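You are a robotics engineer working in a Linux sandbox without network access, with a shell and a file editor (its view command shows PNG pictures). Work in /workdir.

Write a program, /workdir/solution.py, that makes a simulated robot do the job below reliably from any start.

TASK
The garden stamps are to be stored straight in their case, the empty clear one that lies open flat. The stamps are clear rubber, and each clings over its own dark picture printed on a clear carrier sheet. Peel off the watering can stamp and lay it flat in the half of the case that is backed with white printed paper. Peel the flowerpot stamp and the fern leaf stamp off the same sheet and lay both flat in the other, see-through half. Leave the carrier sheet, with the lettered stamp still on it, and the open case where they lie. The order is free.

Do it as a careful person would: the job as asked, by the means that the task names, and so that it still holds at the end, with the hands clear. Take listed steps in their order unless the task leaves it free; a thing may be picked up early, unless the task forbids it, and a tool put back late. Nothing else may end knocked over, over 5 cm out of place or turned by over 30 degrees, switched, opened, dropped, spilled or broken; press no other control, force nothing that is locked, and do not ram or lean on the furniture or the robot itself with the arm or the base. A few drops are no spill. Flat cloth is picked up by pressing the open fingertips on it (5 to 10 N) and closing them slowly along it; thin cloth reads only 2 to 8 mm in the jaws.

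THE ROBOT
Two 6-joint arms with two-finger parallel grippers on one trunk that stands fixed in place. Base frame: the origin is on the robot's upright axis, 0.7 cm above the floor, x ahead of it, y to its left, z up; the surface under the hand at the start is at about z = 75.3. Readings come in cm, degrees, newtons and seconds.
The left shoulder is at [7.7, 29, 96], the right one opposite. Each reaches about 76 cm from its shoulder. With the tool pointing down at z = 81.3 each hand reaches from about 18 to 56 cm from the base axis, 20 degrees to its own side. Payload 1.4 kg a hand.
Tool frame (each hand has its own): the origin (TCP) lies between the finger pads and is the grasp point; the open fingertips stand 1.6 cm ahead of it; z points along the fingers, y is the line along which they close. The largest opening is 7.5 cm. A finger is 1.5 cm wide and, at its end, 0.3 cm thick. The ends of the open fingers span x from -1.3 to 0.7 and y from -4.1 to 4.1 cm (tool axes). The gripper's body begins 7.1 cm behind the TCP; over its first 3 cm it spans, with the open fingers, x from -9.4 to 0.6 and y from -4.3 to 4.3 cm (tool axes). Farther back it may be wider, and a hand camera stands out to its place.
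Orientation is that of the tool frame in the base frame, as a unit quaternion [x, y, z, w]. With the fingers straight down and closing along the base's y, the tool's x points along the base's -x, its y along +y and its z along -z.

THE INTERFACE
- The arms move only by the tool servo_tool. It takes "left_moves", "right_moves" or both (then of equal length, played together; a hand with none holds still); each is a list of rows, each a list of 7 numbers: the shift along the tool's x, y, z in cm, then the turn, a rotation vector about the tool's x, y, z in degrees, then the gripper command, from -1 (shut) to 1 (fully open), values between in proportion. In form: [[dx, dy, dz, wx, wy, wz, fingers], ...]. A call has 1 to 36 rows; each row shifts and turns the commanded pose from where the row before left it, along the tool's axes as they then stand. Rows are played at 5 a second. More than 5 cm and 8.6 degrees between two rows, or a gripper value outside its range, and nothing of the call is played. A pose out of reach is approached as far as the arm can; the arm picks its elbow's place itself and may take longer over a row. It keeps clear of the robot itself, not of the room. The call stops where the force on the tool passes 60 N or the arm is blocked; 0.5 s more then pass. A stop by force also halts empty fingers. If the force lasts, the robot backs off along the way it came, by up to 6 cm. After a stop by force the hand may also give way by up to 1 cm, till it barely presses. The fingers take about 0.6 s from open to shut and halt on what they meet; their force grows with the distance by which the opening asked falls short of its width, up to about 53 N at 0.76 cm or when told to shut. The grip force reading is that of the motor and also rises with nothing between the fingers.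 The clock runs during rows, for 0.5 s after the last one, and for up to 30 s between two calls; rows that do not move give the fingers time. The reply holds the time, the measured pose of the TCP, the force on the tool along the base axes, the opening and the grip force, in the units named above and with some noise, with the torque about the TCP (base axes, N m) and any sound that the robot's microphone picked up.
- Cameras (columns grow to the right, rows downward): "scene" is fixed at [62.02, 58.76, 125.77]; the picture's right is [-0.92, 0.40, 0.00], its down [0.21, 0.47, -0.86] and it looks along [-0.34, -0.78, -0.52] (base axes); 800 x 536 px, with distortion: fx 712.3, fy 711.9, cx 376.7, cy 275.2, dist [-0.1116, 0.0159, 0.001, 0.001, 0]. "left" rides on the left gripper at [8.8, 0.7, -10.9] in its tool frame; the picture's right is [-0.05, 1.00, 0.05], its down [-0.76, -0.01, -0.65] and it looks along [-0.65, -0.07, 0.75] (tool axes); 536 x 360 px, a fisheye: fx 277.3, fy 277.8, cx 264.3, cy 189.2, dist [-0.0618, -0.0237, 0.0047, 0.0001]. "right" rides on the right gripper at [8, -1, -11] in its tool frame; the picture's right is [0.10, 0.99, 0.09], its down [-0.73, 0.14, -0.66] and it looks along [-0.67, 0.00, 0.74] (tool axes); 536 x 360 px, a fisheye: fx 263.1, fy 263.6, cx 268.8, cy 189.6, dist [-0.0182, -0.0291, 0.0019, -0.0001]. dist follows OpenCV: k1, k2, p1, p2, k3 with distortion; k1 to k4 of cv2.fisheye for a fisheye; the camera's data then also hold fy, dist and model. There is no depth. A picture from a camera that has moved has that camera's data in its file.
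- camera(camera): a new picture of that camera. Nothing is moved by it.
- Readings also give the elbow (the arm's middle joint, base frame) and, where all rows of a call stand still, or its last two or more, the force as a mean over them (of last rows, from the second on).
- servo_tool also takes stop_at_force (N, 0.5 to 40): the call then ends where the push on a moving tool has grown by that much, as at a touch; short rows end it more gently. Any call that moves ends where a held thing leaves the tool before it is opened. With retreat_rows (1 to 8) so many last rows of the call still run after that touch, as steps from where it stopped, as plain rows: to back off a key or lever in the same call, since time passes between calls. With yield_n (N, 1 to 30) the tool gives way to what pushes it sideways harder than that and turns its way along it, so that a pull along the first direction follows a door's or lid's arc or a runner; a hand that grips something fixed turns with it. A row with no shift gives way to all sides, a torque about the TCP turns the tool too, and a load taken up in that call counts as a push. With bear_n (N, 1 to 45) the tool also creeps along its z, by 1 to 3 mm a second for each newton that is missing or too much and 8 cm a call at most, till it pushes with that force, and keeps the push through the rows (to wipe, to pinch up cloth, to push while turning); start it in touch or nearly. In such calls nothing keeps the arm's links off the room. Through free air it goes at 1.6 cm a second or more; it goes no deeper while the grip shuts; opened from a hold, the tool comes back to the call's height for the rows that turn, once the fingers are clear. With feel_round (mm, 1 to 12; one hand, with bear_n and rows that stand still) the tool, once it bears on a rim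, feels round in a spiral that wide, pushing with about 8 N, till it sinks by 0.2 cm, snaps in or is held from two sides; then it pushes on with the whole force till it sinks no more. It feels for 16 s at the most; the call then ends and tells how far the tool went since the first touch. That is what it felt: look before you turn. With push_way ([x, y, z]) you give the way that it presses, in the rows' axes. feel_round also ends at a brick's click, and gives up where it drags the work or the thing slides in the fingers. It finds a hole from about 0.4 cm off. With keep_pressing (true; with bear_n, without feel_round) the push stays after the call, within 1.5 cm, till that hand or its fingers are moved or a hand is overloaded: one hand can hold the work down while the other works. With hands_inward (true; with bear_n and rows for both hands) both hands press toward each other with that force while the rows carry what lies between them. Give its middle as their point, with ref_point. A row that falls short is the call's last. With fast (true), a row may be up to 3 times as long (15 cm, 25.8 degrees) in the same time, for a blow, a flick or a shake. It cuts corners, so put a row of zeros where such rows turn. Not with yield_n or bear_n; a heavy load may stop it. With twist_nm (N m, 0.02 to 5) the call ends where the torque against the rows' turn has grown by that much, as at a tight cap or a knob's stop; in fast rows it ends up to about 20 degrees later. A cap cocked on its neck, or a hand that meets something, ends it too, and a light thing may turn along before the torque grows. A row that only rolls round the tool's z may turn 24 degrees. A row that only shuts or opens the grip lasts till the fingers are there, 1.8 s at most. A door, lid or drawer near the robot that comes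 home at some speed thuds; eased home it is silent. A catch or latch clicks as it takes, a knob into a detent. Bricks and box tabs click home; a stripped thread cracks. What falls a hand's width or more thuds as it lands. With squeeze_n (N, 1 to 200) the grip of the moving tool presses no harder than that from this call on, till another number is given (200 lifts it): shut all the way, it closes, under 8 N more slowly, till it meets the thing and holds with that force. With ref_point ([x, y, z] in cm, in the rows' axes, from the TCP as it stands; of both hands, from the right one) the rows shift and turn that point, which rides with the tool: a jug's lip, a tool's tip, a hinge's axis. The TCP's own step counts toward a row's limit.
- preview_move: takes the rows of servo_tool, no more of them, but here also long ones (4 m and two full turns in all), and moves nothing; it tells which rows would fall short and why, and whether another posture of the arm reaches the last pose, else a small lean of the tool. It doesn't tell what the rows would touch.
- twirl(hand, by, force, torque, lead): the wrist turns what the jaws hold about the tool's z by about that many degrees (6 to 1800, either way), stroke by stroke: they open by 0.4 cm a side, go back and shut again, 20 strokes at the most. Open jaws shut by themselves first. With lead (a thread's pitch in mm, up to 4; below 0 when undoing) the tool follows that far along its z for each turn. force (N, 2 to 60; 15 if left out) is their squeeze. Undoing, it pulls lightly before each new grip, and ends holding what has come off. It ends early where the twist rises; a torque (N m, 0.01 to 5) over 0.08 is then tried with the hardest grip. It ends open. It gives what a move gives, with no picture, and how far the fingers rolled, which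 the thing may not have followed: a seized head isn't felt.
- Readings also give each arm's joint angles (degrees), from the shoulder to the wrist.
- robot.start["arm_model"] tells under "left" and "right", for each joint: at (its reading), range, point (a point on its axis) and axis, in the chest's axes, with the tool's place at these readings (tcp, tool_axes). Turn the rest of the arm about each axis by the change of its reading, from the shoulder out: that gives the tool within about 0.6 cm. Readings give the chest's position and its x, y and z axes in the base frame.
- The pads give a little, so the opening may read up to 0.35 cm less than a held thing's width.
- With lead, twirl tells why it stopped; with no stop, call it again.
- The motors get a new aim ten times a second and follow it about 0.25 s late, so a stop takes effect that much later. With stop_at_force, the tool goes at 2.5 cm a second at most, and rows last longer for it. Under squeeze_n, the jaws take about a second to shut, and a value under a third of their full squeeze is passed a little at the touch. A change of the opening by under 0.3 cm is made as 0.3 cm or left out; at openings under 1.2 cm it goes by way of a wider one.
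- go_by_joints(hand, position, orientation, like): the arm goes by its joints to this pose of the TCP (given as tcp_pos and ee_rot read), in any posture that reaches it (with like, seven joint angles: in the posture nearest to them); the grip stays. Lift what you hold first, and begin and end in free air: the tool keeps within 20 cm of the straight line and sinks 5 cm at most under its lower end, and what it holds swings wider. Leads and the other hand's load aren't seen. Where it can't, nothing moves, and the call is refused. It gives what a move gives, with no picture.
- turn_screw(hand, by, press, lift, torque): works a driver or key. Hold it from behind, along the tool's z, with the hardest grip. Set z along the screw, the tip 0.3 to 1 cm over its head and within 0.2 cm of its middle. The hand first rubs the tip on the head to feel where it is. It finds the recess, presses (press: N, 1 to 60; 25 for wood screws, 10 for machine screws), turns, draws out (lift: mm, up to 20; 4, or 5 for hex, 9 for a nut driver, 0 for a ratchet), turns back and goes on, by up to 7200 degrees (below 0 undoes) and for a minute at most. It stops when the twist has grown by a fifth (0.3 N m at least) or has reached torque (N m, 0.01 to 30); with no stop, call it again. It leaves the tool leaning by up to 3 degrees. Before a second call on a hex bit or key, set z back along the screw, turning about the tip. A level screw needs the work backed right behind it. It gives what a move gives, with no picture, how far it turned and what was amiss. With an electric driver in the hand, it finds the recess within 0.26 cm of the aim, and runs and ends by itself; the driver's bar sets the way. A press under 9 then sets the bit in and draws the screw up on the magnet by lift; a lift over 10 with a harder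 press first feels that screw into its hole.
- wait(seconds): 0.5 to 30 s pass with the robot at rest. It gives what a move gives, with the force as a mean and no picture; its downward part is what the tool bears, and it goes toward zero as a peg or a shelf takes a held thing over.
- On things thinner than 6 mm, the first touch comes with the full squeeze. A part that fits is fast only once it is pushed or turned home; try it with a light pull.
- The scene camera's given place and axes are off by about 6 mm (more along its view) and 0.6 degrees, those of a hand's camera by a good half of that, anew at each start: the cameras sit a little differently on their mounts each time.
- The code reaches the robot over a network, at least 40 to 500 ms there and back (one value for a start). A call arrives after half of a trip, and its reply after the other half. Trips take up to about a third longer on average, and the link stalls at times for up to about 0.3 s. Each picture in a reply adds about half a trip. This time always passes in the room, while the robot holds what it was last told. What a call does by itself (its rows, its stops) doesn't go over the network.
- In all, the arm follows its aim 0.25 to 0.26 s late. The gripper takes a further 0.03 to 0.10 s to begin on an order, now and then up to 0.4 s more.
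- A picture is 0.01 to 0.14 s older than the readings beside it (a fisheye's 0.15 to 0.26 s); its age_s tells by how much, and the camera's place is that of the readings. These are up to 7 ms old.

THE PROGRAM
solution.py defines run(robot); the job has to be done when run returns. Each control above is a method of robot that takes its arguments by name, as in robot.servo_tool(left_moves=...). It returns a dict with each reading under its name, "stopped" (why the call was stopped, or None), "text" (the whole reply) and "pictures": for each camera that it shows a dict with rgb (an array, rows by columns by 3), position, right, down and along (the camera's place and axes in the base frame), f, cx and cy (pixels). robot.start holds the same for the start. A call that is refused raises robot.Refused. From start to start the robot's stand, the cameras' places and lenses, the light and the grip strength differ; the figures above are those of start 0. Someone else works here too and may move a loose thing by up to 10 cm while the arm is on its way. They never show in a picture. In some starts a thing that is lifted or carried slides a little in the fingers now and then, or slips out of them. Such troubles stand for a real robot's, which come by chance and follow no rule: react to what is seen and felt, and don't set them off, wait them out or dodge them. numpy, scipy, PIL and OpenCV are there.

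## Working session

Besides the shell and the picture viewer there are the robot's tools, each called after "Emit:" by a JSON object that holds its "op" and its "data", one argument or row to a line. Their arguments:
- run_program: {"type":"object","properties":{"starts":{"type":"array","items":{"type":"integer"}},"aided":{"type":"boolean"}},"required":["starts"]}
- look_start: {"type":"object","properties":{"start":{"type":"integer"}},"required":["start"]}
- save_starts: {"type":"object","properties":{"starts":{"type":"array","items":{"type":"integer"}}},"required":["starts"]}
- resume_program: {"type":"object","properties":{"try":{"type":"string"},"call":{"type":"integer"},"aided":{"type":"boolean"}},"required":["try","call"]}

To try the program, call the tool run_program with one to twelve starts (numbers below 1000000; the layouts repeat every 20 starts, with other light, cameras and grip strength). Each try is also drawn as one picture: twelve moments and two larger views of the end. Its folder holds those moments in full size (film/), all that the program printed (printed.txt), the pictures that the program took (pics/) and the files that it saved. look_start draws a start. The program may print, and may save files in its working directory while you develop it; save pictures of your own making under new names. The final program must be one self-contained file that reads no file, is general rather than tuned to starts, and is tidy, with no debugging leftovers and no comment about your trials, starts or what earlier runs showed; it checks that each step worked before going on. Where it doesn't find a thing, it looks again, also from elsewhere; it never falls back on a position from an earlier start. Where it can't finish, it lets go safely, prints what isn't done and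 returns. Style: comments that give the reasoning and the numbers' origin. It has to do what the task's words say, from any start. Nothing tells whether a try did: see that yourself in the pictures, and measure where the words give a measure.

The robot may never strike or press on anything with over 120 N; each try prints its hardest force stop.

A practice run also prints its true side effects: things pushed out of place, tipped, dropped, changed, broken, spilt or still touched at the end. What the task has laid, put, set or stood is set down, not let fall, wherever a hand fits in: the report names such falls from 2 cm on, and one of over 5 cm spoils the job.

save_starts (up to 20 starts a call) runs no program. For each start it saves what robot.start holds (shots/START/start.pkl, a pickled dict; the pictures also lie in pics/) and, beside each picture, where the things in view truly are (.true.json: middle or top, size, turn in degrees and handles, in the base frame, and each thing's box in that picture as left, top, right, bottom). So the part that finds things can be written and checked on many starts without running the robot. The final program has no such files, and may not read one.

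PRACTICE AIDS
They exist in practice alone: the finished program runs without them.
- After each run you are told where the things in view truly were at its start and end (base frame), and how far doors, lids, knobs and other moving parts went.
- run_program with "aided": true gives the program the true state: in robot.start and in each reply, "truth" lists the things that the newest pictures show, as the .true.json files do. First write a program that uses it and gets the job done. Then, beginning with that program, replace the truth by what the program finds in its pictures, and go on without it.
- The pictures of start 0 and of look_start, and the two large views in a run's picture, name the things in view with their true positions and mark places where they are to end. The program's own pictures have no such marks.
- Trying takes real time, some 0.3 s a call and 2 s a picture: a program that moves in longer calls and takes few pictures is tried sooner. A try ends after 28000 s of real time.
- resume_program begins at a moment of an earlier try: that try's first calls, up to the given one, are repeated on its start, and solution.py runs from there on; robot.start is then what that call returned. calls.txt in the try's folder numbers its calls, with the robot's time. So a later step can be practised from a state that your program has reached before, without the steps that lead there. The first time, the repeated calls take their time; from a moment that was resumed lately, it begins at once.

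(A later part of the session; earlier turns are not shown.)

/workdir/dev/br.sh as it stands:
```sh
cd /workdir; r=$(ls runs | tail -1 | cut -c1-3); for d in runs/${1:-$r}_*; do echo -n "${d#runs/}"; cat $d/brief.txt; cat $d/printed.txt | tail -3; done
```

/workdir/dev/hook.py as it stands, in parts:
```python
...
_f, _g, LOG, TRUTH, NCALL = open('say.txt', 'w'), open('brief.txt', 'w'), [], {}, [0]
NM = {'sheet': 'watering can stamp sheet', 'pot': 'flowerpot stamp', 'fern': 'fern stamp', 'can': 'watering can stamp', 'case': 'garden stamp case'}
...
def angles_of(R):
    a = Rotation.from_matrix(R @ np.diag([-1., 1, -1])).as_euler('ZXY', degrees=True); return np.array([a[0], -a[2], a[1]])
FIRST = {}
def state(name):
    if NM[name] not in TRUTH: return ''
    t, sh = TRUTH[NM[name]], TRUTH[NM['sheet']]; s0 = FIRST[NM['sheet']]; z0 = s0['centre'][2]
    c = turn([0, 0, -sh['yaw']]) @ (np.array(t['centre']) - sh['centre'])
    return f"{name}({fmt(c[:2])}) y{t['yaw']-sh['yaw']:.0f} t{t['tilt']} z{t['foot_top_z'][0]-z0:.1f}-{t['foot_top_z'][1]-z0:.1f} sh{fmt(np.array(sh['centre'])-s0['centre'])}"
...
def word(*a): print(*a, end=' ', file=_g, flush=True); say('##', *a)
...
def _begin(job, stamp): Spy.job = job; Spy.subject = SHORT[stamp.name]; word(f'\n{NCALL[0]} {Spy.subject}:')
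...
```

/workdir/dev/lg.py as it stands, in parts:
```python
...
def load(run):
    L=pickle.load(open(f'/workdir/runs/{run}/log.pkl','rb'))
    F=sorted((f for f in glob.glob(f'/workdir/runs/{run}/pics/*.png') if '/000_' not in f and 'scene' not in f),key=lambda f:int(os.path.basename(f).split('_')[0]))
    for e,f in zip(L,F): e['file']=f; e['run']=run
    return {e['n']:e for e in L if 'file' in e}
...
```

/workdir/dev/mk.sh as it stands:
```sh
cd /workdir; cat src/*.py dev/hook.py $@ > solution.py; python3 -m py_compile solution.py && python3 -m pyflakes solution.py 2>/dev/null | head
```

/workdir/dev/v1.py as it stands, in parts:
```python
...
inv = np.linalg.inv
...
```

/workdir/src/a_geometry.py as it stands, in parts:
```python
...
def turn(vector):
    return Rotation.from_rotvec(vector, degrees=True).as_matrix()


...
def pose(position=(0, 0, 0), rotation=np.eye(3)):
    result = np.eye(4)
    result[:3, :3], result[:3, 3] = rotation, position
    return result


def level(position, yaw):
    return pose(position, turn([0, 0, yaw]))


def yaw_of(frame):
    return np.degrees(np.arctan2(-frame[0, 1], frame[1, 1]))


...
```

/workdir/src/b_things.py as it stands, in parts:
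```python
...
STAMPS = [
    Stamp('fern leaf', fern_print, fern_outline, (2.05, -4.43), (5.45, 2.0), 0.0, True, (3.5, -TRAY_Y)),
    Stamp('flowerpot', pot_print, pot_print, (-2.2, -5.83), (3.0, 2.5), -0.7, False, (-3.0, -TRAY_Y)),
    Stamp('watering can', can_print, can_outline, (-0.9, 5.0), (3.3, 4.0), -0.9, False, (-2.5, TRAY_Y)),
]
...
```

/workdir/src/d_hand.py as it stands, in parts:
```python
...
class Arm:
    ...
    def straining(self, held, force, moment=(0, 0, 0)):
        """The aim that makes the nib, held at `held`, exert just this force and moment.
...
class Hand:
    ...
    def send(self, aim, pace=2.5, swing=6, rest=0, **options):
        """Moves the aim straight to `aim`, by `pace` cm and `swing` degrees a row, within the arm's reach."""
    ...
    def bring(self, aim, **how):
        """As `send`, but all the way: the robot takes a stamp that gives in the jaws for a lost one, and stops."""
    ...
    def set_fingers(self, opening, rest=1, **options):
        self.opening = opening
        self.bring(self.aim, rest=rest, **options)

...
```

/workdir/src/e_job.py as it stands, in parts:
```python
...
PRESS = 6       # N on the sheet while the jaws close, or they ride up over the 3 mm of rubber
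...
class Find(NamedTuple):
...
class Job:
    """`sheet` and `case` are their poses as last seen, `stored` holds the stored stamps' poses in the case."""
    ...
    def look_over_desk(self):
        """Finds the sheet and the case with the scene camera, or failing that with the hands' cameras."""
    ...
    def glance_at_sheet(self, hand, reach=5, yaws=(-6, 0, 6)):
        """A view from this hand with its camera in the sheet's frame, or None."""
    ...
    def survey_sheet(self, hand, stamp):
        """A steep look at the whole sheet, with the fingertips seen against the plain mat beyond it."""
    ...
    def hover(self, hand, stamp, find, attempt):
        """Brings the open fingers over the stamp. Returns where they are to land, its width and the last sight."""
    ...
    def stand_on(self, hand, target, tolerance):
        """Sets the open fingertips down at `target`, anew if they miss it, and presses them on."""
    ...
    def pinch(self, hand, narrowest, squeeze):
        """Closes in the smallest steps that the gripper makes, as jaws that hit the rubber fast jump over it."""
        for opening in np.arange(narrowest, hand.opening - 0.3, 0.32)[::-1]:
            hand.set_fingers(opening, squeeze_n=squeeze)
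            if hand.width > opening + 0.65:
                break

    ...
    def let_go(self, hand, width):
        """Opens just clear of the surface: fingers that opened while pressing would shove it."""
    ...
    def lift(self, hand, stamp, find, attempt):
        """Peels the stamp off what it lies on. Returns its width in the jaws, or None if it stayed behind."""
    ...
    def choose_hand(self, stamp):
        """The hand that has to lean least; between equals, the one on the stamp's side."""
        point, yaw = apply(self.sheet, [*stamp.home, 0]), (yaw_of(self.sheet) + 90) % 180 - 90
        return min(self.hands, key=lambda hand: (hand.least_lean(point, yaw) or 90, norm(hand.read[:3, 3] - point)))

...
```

```bash
cd /workdir && grep -h -E "^ (6|84|64|167) roll" runs/020_*/brief.txt | cut -c1-420; python3 - <<'E'
import pickle
L=pickle.load(open('/workdir/runs/022_start38/log.pkl','rb'))
print(L[3]['truth']['fern stamp']); print(L[3]['truth']['watering can stamp sheet']); print(L[3]['truth'].get('desk mat'))
E
```

```text
 6 roll-1,S30,P10 2.0,-4.4 | r42 n31 x0.14 w5.5 [-.4d -.2z .1-.4 w5.5] [-.5d -.2z .1-.4 w5.5] [-.7d -.2z .1-.4 w5.5] [-.9d -.3z .1-.4 w5.5] [-1.0d -.3z .1-.4 w5.5] LEFT@52:trial [-.6d .4z .4-2.0 w4.6] LEFT@53:trial back [-1.1d .2z .2-1.8 w4.6] [-1.1d .2z .3-2.3 w3.1] OK fern(1.8,-4.3) sh0.4,-0.2,0.1 open z6.0-6.7 
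 84 roll1,S30,P10 3.1,-4.9 | r44 n11 x-0.01 w5.47 [.4d -.2z .0-.3 w5.4] [.6d -.2z .0-.3 w5.4] [1.1d -.2z .0-.4 w5.4] [1.4d -.1z .0-.4 w5.3] LEFT@109:trial [3.3d .5z .0-.4 w4.5] back [1.7d .2z .1-.3 w4.5] [1.2d .2z .0-.4 w3.3] LOST fern(3.0,-4.9) sh-0.5,0.2,0.1 
 6 roll-1,S12,P6 2.0,-4.4 | r14 n12 x-0.02 w5.5 [-.2d -.0z .1-.4 w5.5] [-.2d -.0z .1-.4 w5.5] [-.4d -.0z .1-.4 w5.5] [-.5d .0z .1-.4 w5.5] [-.9d .0z .1-.9 w5.4] LEFT@33:trial [-.6d .1z .2-1.8 w4.5] back [-.5d -.0z .2-1.8 w4.5] [-.1d -.0z .3-2.3 w3.1] OK fern(1.6,-3.9) sh-0.2,-1.2,0.1 open z0.1-0.4 
 64 roll1,S12,P6 1.5,-5.8 | r14 n11 x-0.07 w5.5 [.1d .0z .1-.4 w5.5] [.2d .0z .1-.4 w5.5] [.6d .0z .1-.4 w5.5] [.8d -.0z .1-.4 w5.5] [.9d -.0z .1-.4 w5.5] [1.5d .0z .1-.4 w5.5] LEFT@91:trial [4.4d .2z -.1-1.7 w4.6] back [3.2d .1z -.1-1.8 w4.6] [3.4d .1z -.1-2.5 w3.3] OK fern(0.7,-5.5) sh-0.3,-1.3,0.1 open z0.1-0.7 
 167 roll-1,S30,P10 2.0,-4.8 | r14 n11 x-0.08 w5.47 [.3d -.1z .1-.4 w5.5] [.3d -.1z .1-.4 w5.5] [.2d -.1z .1-.4 w5.5] [.1d -.1z .1-.4 w5.5] [-.0d -.1z .1-.4 w5.5] [-.4d -.1z .1-.4 w5.5] [-.9d -.1z .1-.4 w5.5] back [.2d -.0z .1-.4 w5.5] [.2d -.0z .1-.4 w5.5] STUCK LEFT@205:let_go open z0.1-0.4 
 6 roll1,S12,P6 2.0,-4.4 | r28 n12 x-0.04 w5.5 [.4d -.0z .0-.3 w5.5] [.6d -.0z .0-.3 w5.5] [.6d -.0z .0-.3 w5.5] [.8d -.0z .0-.3 w5.5] [1.7d .0z .1-1.7 w4.5] LEFT@33:trial back [1.4d .1z .1-1.5 w4.9] [2.0d .2z .3-2.2 w3.3] OK fern(1.7,-4.5) sh0.0,0.0,0.0 open z5.3-6.0 
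{'name': 'fern stamp', 'centre': [51.6, -6.6, 77.1], 'size': [2.2, 5.6, 0.3], 'yaw': 6.0, 'tilt': 0, 'foot_top_z': [77.0, 77.3]}
{'name': 'watering can stamp sheet', 'centre': [49.2, -2.4, 77.0], 'size': [9.2, 17.6, 0.0], 'yaw': 6.0, 'tilt': 0, 'foot_top_z': [77.0, 77.0]}
{'name': 'desk mat', 'centre': [66.4, -0.7, 76.9], 'size': [32.0, 45.0, 0.2], 'yaw': -84.0, 'tilt': 0, 'foot_top_z': [76.8, 77.0]}
```

```bash
cd /workdir && awk '$1>=465 && $1<=477' runs/022_start38/say.txt | cut -c1-150; for s in 20 21 29 30 32 34 35 45 48; do echo $s; grep -a "work_loose.*fern" runs/022_start$s/say.txt | awk '{split($4,p,","); split($5,a,","); printf "[%s z%s %s %s] ", a[3], p[3], $8, $12}'; echo; done
```

```text
465 l pinch 48.91,6.95,76.97 a-0.9,13.7,-0.0 e1.2,-0.8,2.0 F0,-0,6 w3.34,28 can(-0.2,5.0) y0 t0 z0.0-0.3 sh1.5,4.3,0.0
466 l pinch 48.90,6.95,76.97 a-0.8,13.7,-0.0 e1.2,-0.8,2.0 F-0,0,6 w3.34,28 can(-0.2,5.0) y0 t0 z0.0-0.3 sh1.5,4.3,0.0
467 l work_loose 48.89,6.83,76.97 a-0.7,20.3,-0.2 e1.8,-1.1,2.1 F4,-3,8 w3.34,28 can(-0.2,5.0) y0 t0 z0.0-0.4 sh1.5,4.3,0.0
468 l work_loose 48.85,6.91,76.93 a-0.3,14.2,0.0 e1.3,-0.8,2.0 F-8,5,6 w3.34,27 can(-0.2,5.0) y0 t0 z0.0-0.4 sh1.5,4.3,0.0
469 l work_loose 48.87,6.81,76.98 a-0.6,21.4,-0.1 e1.8,-1.1,2.2 F5,-4,7 w3.34,28 can(-0.2,5.0) y0 t0 z0.0-0.4 sh1.5,4.3,0.0
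470 l work_loose 48.89,6.94,77.00 a-0.3,14.4,0.1 e1.3,-0.8,2.1 F-4,3,5 w3.33,28 can(-0.2,5.0) y0 t0 z0.0-0.4 sh1.5,4.3,0.0
471 l work_loose 48.82,6.78,77.00 a-0.6,22.2,-0.4 e1.9,-1.2,2.2 F6,-3,6 w3.34,27 can(-0.2,5.0) y0 t0 z0.0-0.4 sh1.5,4.3,0.0
472 l work_loose 48.84,6.95,76.98 a-0.2,14.1,0.0 e1.2,-0.7,2.0 F-6,3,5 w3.33,28 can(-0.2,5.0) y0 t0 z0.0-0.4 sh1.5,4.3,0.0
473 l work_loose 48.86,6.84,76.97 a-0.6,23.2,-0.6 e2.0,-1.1,2.2 F4,-3,7 w3.34,27 can(-0.2,5.0) y0 t0 z0.0-0.4 sh1.5,4.3,0.0
474 l work_loose 48.84,6.94,76.98 a-0.5,14.0,-0.1 e1.3,-0.7,2.0 F-7,3,5 w3.33,28 can(-0.2,5.0) y0 t0 z0.0-0.4 sh1.5,4.3,0.0
475 l work_loose 48.90,7.07,77.06 a-0.6,20.7,-0.2 e0.0,0.0,0.0 F1,-0,1 w2.45,2 can(-0.3,5.5) y-1 t3 z0.0-1.7 sh1.6,4.2,0.0 stopped in row 5 (left hand
476 l lift 48.89,6.73,81.66 a-0.7,14.5,-0.3 e-0.1,-0.2,0.2 F-4,3,0 w2.45,2 can(-0.3,5.0) y-1 t3 z4.5-6.4 sh1.6,4.2,0.0
20
[0.7 z76.12 w5.54,10 z0.1-0.4] [0.7 z76.09 w5.54,10 z0.1-0.4] [0.8 z76.00 w5.54,10 z0.1-0.4] [1.1 z76.10 w5.51,10 z0.1-0.4] [1.0 z76.30 w4.85,1 z0.2-1.6] [0.4 z76.09 w4.55,1 z0.2-1.8] 
21
[0.6 z77.12 w5.52,16 z0.1-0.4] [0.7 z77.11 w5.52,15 z0.1-0.4] [1.0 z77.11 w5.5,15 z0.1-0.4] [1.0 z77.15 w5.5,15 z0.1-0.4] [1.4 z77.13 w5.5,14 z0.1-0.4] [2.1 z77.20 w5.47,14 z0.1-0.5] [2.9 z77.45 w4.68,2 z0.2-1.8] [1.9 z77.18 w4.68,1 z0.1-1.7] 
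29
[0.7 z76.09 w5.51,10 z0.1-0.3] [1.0 z76.05 w5.51,11 z0.1-0.3] [1.0 z76.10 w5.51,11 z0.1-0.4] [1.2 z76.06 w5.51,10 z0.1-0.4] [1.9 z76.10 w5.34,1 z0.1-1.0] [2.4 z76.36 w4.73,4 z0.1-1.6] [1.0 z76.07 w4.56,0 z0.2-1.8] 
30
[0.9 z76.88 w5.5,14 z0.0-0.3] [1.0 z76.88 w5.5,15 z0.0-0.3] [1.4 z76.86 w5.5,15 z0.0-0.4] [1.7 z76.86 w5.03,2 z0.1-1.4] [0.8 z77.12 w4.53,1 z0.2-1.8] [0.8 z76.85 w4.65,0 z0.1-1.6] 
32
[1.1 z76.25 w5.51,12 z0.1-0.4] [1.3 z76.28 w5.51,12 z0.1-0.4] [1.6 z76.32 w5.51,12 z0.1-0.4] [1.8 z76.48 w4.84,1 z0.2-1.6] [1.1 z76.29 w4.63,0 z0.2-1.7] 
34
[0.3 z76.20 w5.52,13 z0.0-0.3] [0.5 z76.23 w5.52,13 z0.0-0.3] [0.6 z76.22 w5.52,13 z0.0-0.3] [0.8 z76.24 w5.49,13 z0.0-0.3] [1.3 z76.25 w5.01,1 z0.0-1.4] [1.2 z76.50 w4.71,1 z0.1-1.6] [0.1 z76.17 w4.71,1 z0.1-1.6] 
35
[0.6 z76.09 w5.52,8 z0.0-0.3] [0.7 z76.12 w5.52,8 z0.0-0.3] [0.8 z76.10 w5.52,8 z0.0-0.3] [1.2 z76.12 w5.52,7 z0.0-0.3] [1.4 z76.12 w5.52,7 z0.0-0.3] [1.8 z76.11 w5.52,8 z0.0-0.4] [2.2 z76.25 w4.62,1 z0.1-1.7] [1.2 z76.12 w4.62,0 z0.1-1.6] 
45
[0.4 z76.02 w5.52,13 z0.1-0.4] [0.5 z76.04 w5.52,13 z0.1-0.4] [0.6 z76.03 w5.52,13 z0.1-0.4] [1.1 z76.05 w5.52,13 z0.1-0.4] [1.2 z76.06 w5.52,13 z0.1-0.4] [2.0 z76.10 w4.8,1 z0.1-1.6] [1.2 z76.15 w4.82,0 z0.2-1.6] [0.6 z76.03 w4.56,1 z0.2-1.7] 
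48
[0.5 z76.21 w5.51,13 z0.0-0.3] [0.6 z76.25 w5.51,13 z0.0-0.3] [0.7 z76.22 w5.51,13 z0.0-0.3] [0.7 z76.25 w5.51,13 z0.0-0.3] [1.0 z76.25 w5.51,13 z0.0-0.3] [1.4 z76.30 w5.51,13 z0.0-0.3] [1.7 z76.29 w5.51,12 z0.0-0.4] [2.0 z76.34 w5.51,12 z0.0-0.4] [0.1 z76.20 w4.76,1 z0.1-1.5] [0.2 z76.22 w4.73,0 z0.1-1.6] 
```

```bash
cd /workdir && cat > dev/x4.py <<'E'

PLAN = []
def zr(name='fern'):
    z0 = FIRST[NM['sheet']]['centre'][2]; return np.array(TRUTH[NM[name]]['foot_top_z']) - z0
def note(h, foot):
    a = angles_of(h.read[:3,:3]) - angles_of(foot[:3,:3])
    word(f"[{a[2]:.1f}d {h.read[2,3]-foot[2,3]:.1f}z {zr()[1]:.1f} w{h.width:.2f}]".replace('0.', '.'))
def rolls(S, P, moments):
    def strokes(h, foot):
        heading = turn([0, 0, yaw_of(foot)])
        for M in moments: yield h.arm.straining(foot, (0, 0, -P), heading @ [M, 0, 0])
    return f'roll S{S} P{P}', S, strokes
def rocks(S, P, tips):
    def strokes(h, foot):
        heading = turn([0, 0, yaw_of(foot)])
        for t in tips: yield h.arm.straining(pose(foot[:3, 3], turn(heading @ t) @ foot[:3, :3]), (0, 0, -P))
    return f'rock S{S} P{P}', S, strokes
def work_loose(self, hand, stamp, width, attempt):
    name, S, strokes = PLAN[attempt]; word(name)
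    foot = hand.read; narrowest = 0.63 * width
    self.pinch(hand, narrowest, S)
    for aim in strokes(hand, foot):
        if not hand.resisted or hand.read[2, 3] > foot[2, 3] + 1.7: break
        hand.send(aim, pace=0.4, swing=1.5); note(hand, foot)
    hand.bring(hand.arm.straining(foot, (0, 0, -PRESS)), pace=0.4, swing=1.5)
    if not hand.resisted: self.pinch(hand, narrowest, S)
    return not hand.resisted
Job.work_loose = work_loose
def rel(name='fern'):
    t, sh = TRUTH[NM[name]], TRUTH[NM['sheet']]
    c = turn([0, 0, -sh['yaw']]) @ (np.array(t['centre']) - sh['centre'])
    return level([c[0], c[1], 0], (t['yaw'] - sh['yaw'] + 90) % 180 - 90)
def _run(robot):
    job = Job(robot); st = STAMPS[0]; _begin(job, st)
    job.look_over_desk(); h = job.choose_hand(st); job.survey_sheet(h, st)
    for attempt in range(len(PLAN)):
        p = rel() if norm(rel()[:2, 3] - st.home) > .2 else pose([*st.home, 0])
        word('\n  ')
        w = job.lift(h, st, Find(1, p, True), attempt); word(state('fern').split()[0], state('fern').split()[-1])
        if zr()[0] > 1: word('OK'); break
        if w: h.set_fingers(7, squeeze_n=200)
E
cat > dev/x5.py <<'E'
SHIFTS = (0,) * 8
PLAN[:] = [rolls(30, 6, range(30, 181, 15)), rolls(50, 6, range(-30, -181, -15)), rocks(40, 6, [(0,-8,0),(0,0,0),(0,-12,0),(0,4,0),(0,-14,0),(0,6,0)]), rolls(30, 12, range(30, 211, 20))]
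E
sh dev/mk.sh dev/x4.py dev/x5.py
```

```text
(no output)
```

Emit:
{"op": "run_program", "data": {
  "starts": [38,3,48],
  "aided": true
}}

```text
start 38: the program ran to its end; ended at 171 s after 116 calls; force stops 0; side effects: stamp fern is still touched; stamp fern doesn't lie flat; picture: runs/023_start38/film.png
truly, at the start (base frame, cm): watering can stamp middle [48.4, 2.5, 77.1], turned 6.0 degrees; garden stamp case cover tray top [30.6, 2.7, 77.1], turned -84.0 degrees; flowerpot stamp middle [47.6, -8.4, 77.1], turned 6.0 degrees; garden stamp case base tray top [32.0, -12.2, 77.1], turned -84.0 degrees; fern stamp middle [51.6, -6.6, 77.1], turned 6.0 degrees; garden stamp case middle [32.1, -12.3, 77.1], turned -84.0 degrees; cardstock sheet middle [50.6, 38.4, 76.8], its own corners [[40.8, 43.5, 76.8], [42.5, 30.9, 76.8], [60.4, 33.3, 76.8], [58.7, 45.9, 76.8]], 100% lying open; garden stamp case spine middle [31.3, -4.7, 76.9], turned to 90.0 degrees (shut 0.0, open 90.0); garden stamp case sleeve middle [30.5, 2.8, 76.8], turned to -0.0 degrees (shut 0.0, open 5.0); garden stamp case lid middle [30.5, 3.3, 77.0], turned to 90.0 degrees (shut 0.0, open 90.0); watering can stamp sheet middle [49.2, -2.4, 77.0], turned 6.0 degrees; thank-you stamp middle [49.1, -1.8, 77.1], turned 6.0 degrees; cardstock sheet middle [51.6, 23.0, 76.8], its own corners [[42.3, 28.9, 76.8], [42.9, 16.2, 76.8], [61.0, 17.0, 76.8], [60.4, 29.7, 76.8]], 100% lying open; tea label middle [66.7, 47.3, 76.8], turned -78.0 degrees; months label middle [69.3, 47.8, 76.8], turned -78.0 degrees; label liner middle [69.3, 47.8, 76.8], turned -78.0 degrees
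truly, at the end (base frame, cm): watering can stamp middle [48.9, 3.5, 77.2], turned 5.0 degrees; flowerpot stamp middle [47.8, -7.4, 77.2], turned 5.0 degrees; garden stamp case base tray top [32.0, -12.2, 77.1], turned -84.0 degrees; fern stamp middle [51.9, -6.3, 82.6], turned 8.0 degrees; watering can stamp sheet middle [49.5, -1.5, 77.0], turned 5.0 degrees; thank-you stamp middle [49.5, -0.9, 77.2], turned 5.0 degrees; desk mat middle [66.8, 0.0, 76.9], turned -85.0 degrees; moth stamp middle [72.5, -6.0, 77.1], turned -87.0 degrees; garden stamp case spine middle [31.3, -4.7, 76.9], turned to 90.0 degrees (shut 0.0, open 90.0); garden stamp case middle [32.1, -12.3, 77.1], turned -84.0 degrees; garden stamp case sleeve middle [30.5, 2.8, 76.8], turned to -0.0 degrees (shut 0.0, open 5.0); garden stamp case lid middle [30.5, 3.3, 77.0], turned to 90.0 degrees (shut 0.0, open 90.0); best-wishes stamp middle [77.2, -5.8, 77.1], turned -87.0 degrees; daisy stamp sheet middle [77.4, -5.8, 77.0], turned -87.0 degrees; tea stamp case spine middle [69.5, -26.5, 78.1], turned to -0.0 degrees (shut 0.0, open 90.0); cardstock sheet middle [51.6, 23.0, 76.8], its own corners [[42.3, 28.9, 76.8], [42.9, 16.2, 76.8], [61.0, 17.0, 76.8], [60.4, 29.7, 76.8]], 100% lying open
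truly, parts that move: garden stamp case spine turns from 0 (shut) to 90 (open) degrees: 90 at the start, 90 to 90 on the way, 90 at the end; garden stamp case sleeve turns from 0 (shut) to 5 (open) degrees: -0 at the start, -0 to -0 on the way, -0 at the end; garden stamp case lid turns from 0 (shut) to 90 (open) degrees: 90 at the start, 90 to 90 on the way, 90 at the end; tea stamp case spine turns from 0 (shut) to 90 (open) degrees: -0 at the start, -0 to -0 on the way, -0 at the end; leaf stamp case spine turns from 0 (shut) to 90 (open) degrees: 0 at the start, 0 to 0 on the way, 0 at the end; butterfly stamp case spine turns from 0 (shut) to 90 (open) degrees: 0 at the start, 0 to 0 on the way, 0 at the end; tea stamp case sleeve turns from 0 (shut) to 5 (open) degrees: -0 at the start, -0 to -0 on the way, -0 at the end

start 3: the program ran to its end; ended at 68 s after 39 calls; force stops 0; side effects: stamp fern is still touched; picture: runs/023_start3/film.png
truly, at the start (base frame, cm): watering can stamp middle [49.4, -0.1, 76.0], turned -6.0 degrees; garden stamp case cover tray top [31.9, 3.5, 75.9], turned -96.0 degrees; flowerpot stamp middle [46.4, -10.7, 76.0], turned -6.0 degrees; garden stamp case base tray top [30.5, -11.4, 75.9], turned -96.0 degrees; fern stamp middle [50.8, -9.7, 76.0], turned -6.0 degrees; garden stamp case middle [30.4, -11.5, 76.0], turned -96.0 degrees; garden stamp case spine middle [31.2, -3.9, 75.8], turned to 90.0 degrees (shut 0.0, open 90.0); watering can stamp sheet middle [49.2, -5.1, 75.9], turned -6.0 degrees; thank-you stamp middle [49.2, -4.6, 76.0], turned -6.0 degrees; garden stamp case sleeve middle [31.9, 3.6, 75.7], turned to -0.0 degrees (shut 0.0, open 5.0); garden stamp case lid middle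 [32.0, 4.1, 75.9], turned to 90.0 degrees (shut 0.0, open 90.0); cardstock sheet middle [58.6, 34.6, 75.7], its own corners [[49.9, 41.5, 75.7], [49.1, 28.9, 75.7], [67.2, 27.7, 75.7], [68.0, 40.4, 75.7]], 100% lying open; tea stamp case spine middle [64.3, -32.8, 77.0], turned to -0.0 degrees (shut 0.0, open 90.0); desk mat middle [66.4, -6.8, 75.7], turned -96.0 degrees; cardstock sheet middle [56.6, 19.2, 75.7], its own corners [[48.6, 26.9, 75.7], [46.7, 14.3, 75.7], [64.6, 11.6, 75.7], [66.4, 24.2, 75.7]], 100% lying open; tea stamp case sleeve middle [63.7, -39.4, 77.7], turned to -0.0 degrees (shut 0.0, open 5.0)
truly, at the end (base frame, cm): watering can stamp middle [49.5, 0.4, 76.1], turned -6.0 degrees; garden stamp case cover tray top [31.9, 3.5, 75.9], turned -96.0 degrees; flowerpot stamp middle [46.5, -10.1, 76.1], turned -6.0 degrees; garden stamp case base tray top [30.5, -11.4, 75.9], turned -96.0 degrees; fern stamp middle [50.4, -9.9, 80.5], turned -6.0 degrees; watering can stamp sheet middle [49.3, -4.6, 75.9], turned -6.0 degrees; thank-you stamp middle [49.3, -4.0, 76.1], turned -6.0 degrees; desk mat middle [66.5, -6.4, 75.7], turned -96.0 degrees; garden stamp case middle [30.4, -11.5, 76.0], turned -96.0 degrees; garden stamp case spine middle [31.2, -3.9, 75.8], turned to 90.0 degrees (shut 0.0, open 90.0); moth stamp middle [71.1, -13.3, 76.0], turned -98.0 degrees; garden stamp case sleeve middle [31.9, 3.6, 75.7], turned to -0.0 degrees (shut 0.0, open 5.0); garden stamp case lid middle [32.0, 4.1, 75.9], turned to 90.0 degrees (shut 0.0, open 90.0); best-wishes stamp middle [75.7, -14.0, 76.0], turned -98.0 degrees; daisy stamp sheet middle [75.9, -14.0, 75.9], turned -98.0 degrees; tea stamp case spine middle [64.3, -32.8, 77.0], turned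 to -0.0 degrees (shut 0.0, open 90.0)
truly, parts that move: garden stamp case spine turns from 0 (shut) to 90 (open) degrees: 90 at the start, 90 to 90 on the way, 90 at the end; garden stamp case sleeve turns from 0 (shut) to 5 (open) degrees: -0 at the start, -0 to -0 on the way, -0 at the end; garden stamp case lid turns from 0 (shut) to 90 (open) degrees: 90 at the start, 90 to 90 on the way, 90 at the end; tea stamp case spine turns from 0 (shut) to 90 (open) degrees: -0 at the start, -0 to -0 on the way, -0 at the end; tea stamp case sleeve turns from 0 (shut) to 5 (open) degrees: -0 at the start, -0 to -0 on the way, -0 at the end; tea stamp case lid turns from 0 (shut) to 90 (open) degrees: -0 at the start, -0 to -0 on the way, -0 at the end

start 48: the program ran to its end; ended at 89 s after 48 calls; force stops 0; side effects: stamp fern is still touched; picture: runs/023_start48/film.png
truly, at the start (base frame, cm): watering can stamp middle [44.1, 6.1, 75.8], turned 1.0 degrees; garden stamp case cover tray top [26.4, 7.7, 75.8], turned -89.0 degrees; flowerpot stamp middle [42.3, -4.8, 75.8], turned 1.0 degrees; garden stamp case base tray top [26.6, -7.2, 75.8], turned -89.0 degrees; fern stamp middle [46.6, -3.3, 75.8], turned 1.0 degrees; garden stamp case lid middle [26.4, 8.4, 75.7], turned to 90.0 degrees (shut 0.0, open 90.0); garden stamp case sleeve middle [26.4, 7.9, 75.5], turned to -0.0 degrees (shut 0.0, open 5.0); garden stamp case middle [26.6, -7.3, 75.8], turned -89.0 degrees; garden stamp case spine middle [26.5, 0.3, 75.6], turned to 90.0 degrees (shut 0.0, open 90.0); thank-you stamp middle [44.5, 1.7, 75.8], turned 1.0 degrees; watering can stamp sheet middle [44.5, 1.1, 75.7], turned 1.0 degrees; cardstock sheet middle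 [49.1, 26.1, 75.5], its own corners [[40.4, 32.8, 75.5], [39.9, 20.2, 75.5], [57.9, 19.4, 75.5], [58.4, 32.1, 75.5]], 100% lying open; desk mat middle [61.8, 1.3, 75.6], turned -89.0 degrees; tea stamp case spine middle [62.6, -24.7, 76.8], turned to -0.0 degrees (shut 0.0, open 90.0); tea stamp case sleeve middle [62.7, -31.4, 77.5], turned to -0.0 degrees (shut 0.0, open 5.0); cardstock sheet middle [49.5, 41.6, 75.5], its own corners [[40.1, 47.6, 75.5], [40.7, 34.9, 75.5], [58.8, 35.7, 75.5], [58.2, 48.4, 75.5]], 100% lying open
truly, at the end (base frame, cm): watering can stamp middle [44.3, 7.3, 75.9], turned 0.0 degrees; garden stamp case cover tray top [26.4, 7.7, 75.8], turned -89.0 degrees; flowerpot stamp middle [42.3, -3.5, 75.9], turned 0.0 degrees; garden stamp case base tray top [26.6, -7.2, 75.8], turned -89.0 degrees; fern stamp middle [46.2, -3.3, 80.3], turned 2.0 degrees; watering can stamp sheet middle [44.6, 2.3, 75.7], turned 0.0 degrees; thank-you stamp middle [44.6, 2.9, 75.9], turned 0.0 degrees; desk mat middle [61.9, 2.1, 75.6], turned -90.0 degrees; garden stamp case middle [26.6, -7.3, 75.8], turned -89.0 degrees; garden stamp case spine middle [26.5, 0.3, 75.6], turned to 90.0 degrees (shut 0.0, open 90.0); moth stamp middle [67.1, -4.3, 75.8], turned -92.0 degrees; garden stamp case sleeve middle [26.4, 7.9, 75.5], turned to -0.0 degrees (shut 0.0, open 5.0); garden stamp case lid middle [26.4, 8.4, 75.7], turned to 90.0 degrees (shut 0.0, open 90.0); cardstock sheet middle [49.1, 26.1, 75.5], its own corners [[40.4, 32.8, 75.5], [39.9, 20.2, 75.5], [57.9, 19.4, 75.5], [58.4, 32.1, 75.5]], 100% lying open; best-wishes stamp middle [71.8, -4.5, 75.8], turned -92.0 degrees; daisy stamp sheet middle [72.0, -4.5, 75.7], turned -92.0 degrees
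truly, parts that move: garden stamp case lid turns from 0 (shut) to 90 (open) degrees: 90 at the start, 90 to 90 on the way, 90 at the end; garden stamp case sleeve turns from 0 (shut) to 5 (open) degrees: -0 at the start, -0 to -0 on the way, -0 at the end; garden stamp case spine turns from 0 (shut) to 90 (open) degrees: 90 at the start, 90 to 90 on the way, 90 at the end; tea stamp case spine turns from 0 (shut) to 90 (open) degrees: -0 at the start, -0 to -0 on the way, -0 at the end; tea stamp case sleeve turns from 0 (shut) to 5 (open) degrees: -0 at the start, -0 to -0 on the way, -0 at the end; butterfly stamp case spine turns from 0 (shut) to 90 (open) degrees: 0 at the start, 0 to 0 on the way, 0 at the end; tea stamp case lid turns from 0 (shut) to 90 (open) degrees: -0 at the start, -0 to -0 on the way, -0 at the end
```

```bash
cd /workdir && sh dev/br.sh 023 | grep -v END
```

```text
023_start3
0 fern: cal0.07 
   | r14 n12 x0.03 roll S30 P6 w5.5@25 [.6d .0z .3 w5.50] [.7d .0z .3 w5.50] [.8d .0z .3 w5.50] [1.1d .0z .3 w5.50] [1.7d .1z 1.5 w4.97] w3.35@36 bare z3.6-5.6 fern(1.6,-5.2) sh0.1,0.5,0.0 OK 
 023_start38
0 fern: case0.45 case0.46 cal0.05 
   | r14 n21 x-0.03 roll S30 P6 w5.49@43 [.6d .0z .3 w5.49] [.7d .0z .3 w5.49] [1.2d .1z .3 w5.49] [1.7d .0z .3 w5.47] [1.9d .3z .3 w4.73] w3.4@53 COVERED z0.0-0.3 fern(2.0,-4.4) sh0.2,0.9,0.0 
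   | r14 n19 x0.07 roll S50 P6 w5.45@101 [-.0d -.0z .3 w5.45] [-.0d -.0z .3 w5.45] [-.2d -.1z .3 w5.45] [-.5d -.1z .3 w5.45] [-1.0d -.0z .3 w5.45] [-1.3d -.0z .8 w5.19] [-2.1d .2z 1.7 w4.69] w3.38@113 bare z4.3-6.8 fern(2.0,-5.0) sh0.3,0.9,0.0 OK 
 023_start48
0 fern: fit0.46 fit0.52 fit0.55 case0.48 case0.42 cal0.08 
   | r14 n12 x-0.06 roll S30 P6 w5.47@32 [.4d -.0z .3 w5.47] [.4d .0z .3 w5.47] [.5d .0z .3 w5.47] [.7d .0z .3 w5.47] [.8d .0z .3 w5.47] [.9d .0z .3 w5.47] [1.2d .1z .3 w5.47] [3.4d .3z 1.8 w4.62] w3.3@45 bare z3.6-5.6 fern(1.6,-5.6) sh0.1,1.2,0.0 OK 
 
```

```bash
cd /workdir; cat > dev/x5.py <<'E'
def _run(robot):
    job = Job(robot); st = STAMPS[0]; _begin(job, st)
    job.look_over_desk(); h = job.choose_hand(st); job.survey_sheet(h, st)
    global SHIFTS
    for shift in (-.6, -.4, -.2, 0, .2, .4, .6):
        SHIFTS = (shift,); word(f'\n  {shift:+.1f}')
        target, width, before = job.hover(h, st, Find(1, pose([*st.home, 0]), True), 0)
        job.stand_on(h, target, .12)
        plan = (inv(job.sheet) @ target)[0, 3] + h.miss[0] - st.home[0]
        job.pinch(h, 4.7, 12)
        s = job.glance_at_sheet(h)
        if s:
            nib = (s[1] @ inv(h.mount))[:3, 3]; c = s[1][:3, 3]; hit = c + (nib - c) * c[2] / (c[2] - nib[2])
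            word(f'plan {plan:+.2f} seen {nib[0]-st.home[0]:+.2f} z{nib[2]:+.2f} hit {hit[0]-st.home[0]:+.2f} roll {angles_of((s[1] @ inv(h.mount))[:3,:3])[2]:.1f}')
        job.let_go(h, 5.4)
        if zr()[1] > .6 or norm(rel()[:2, 3] - st.home) > .25: word('MOVED'); break
E
sh dev/mk.sh dev/x4.py dev/x5.py
```

```text
(no output)
```

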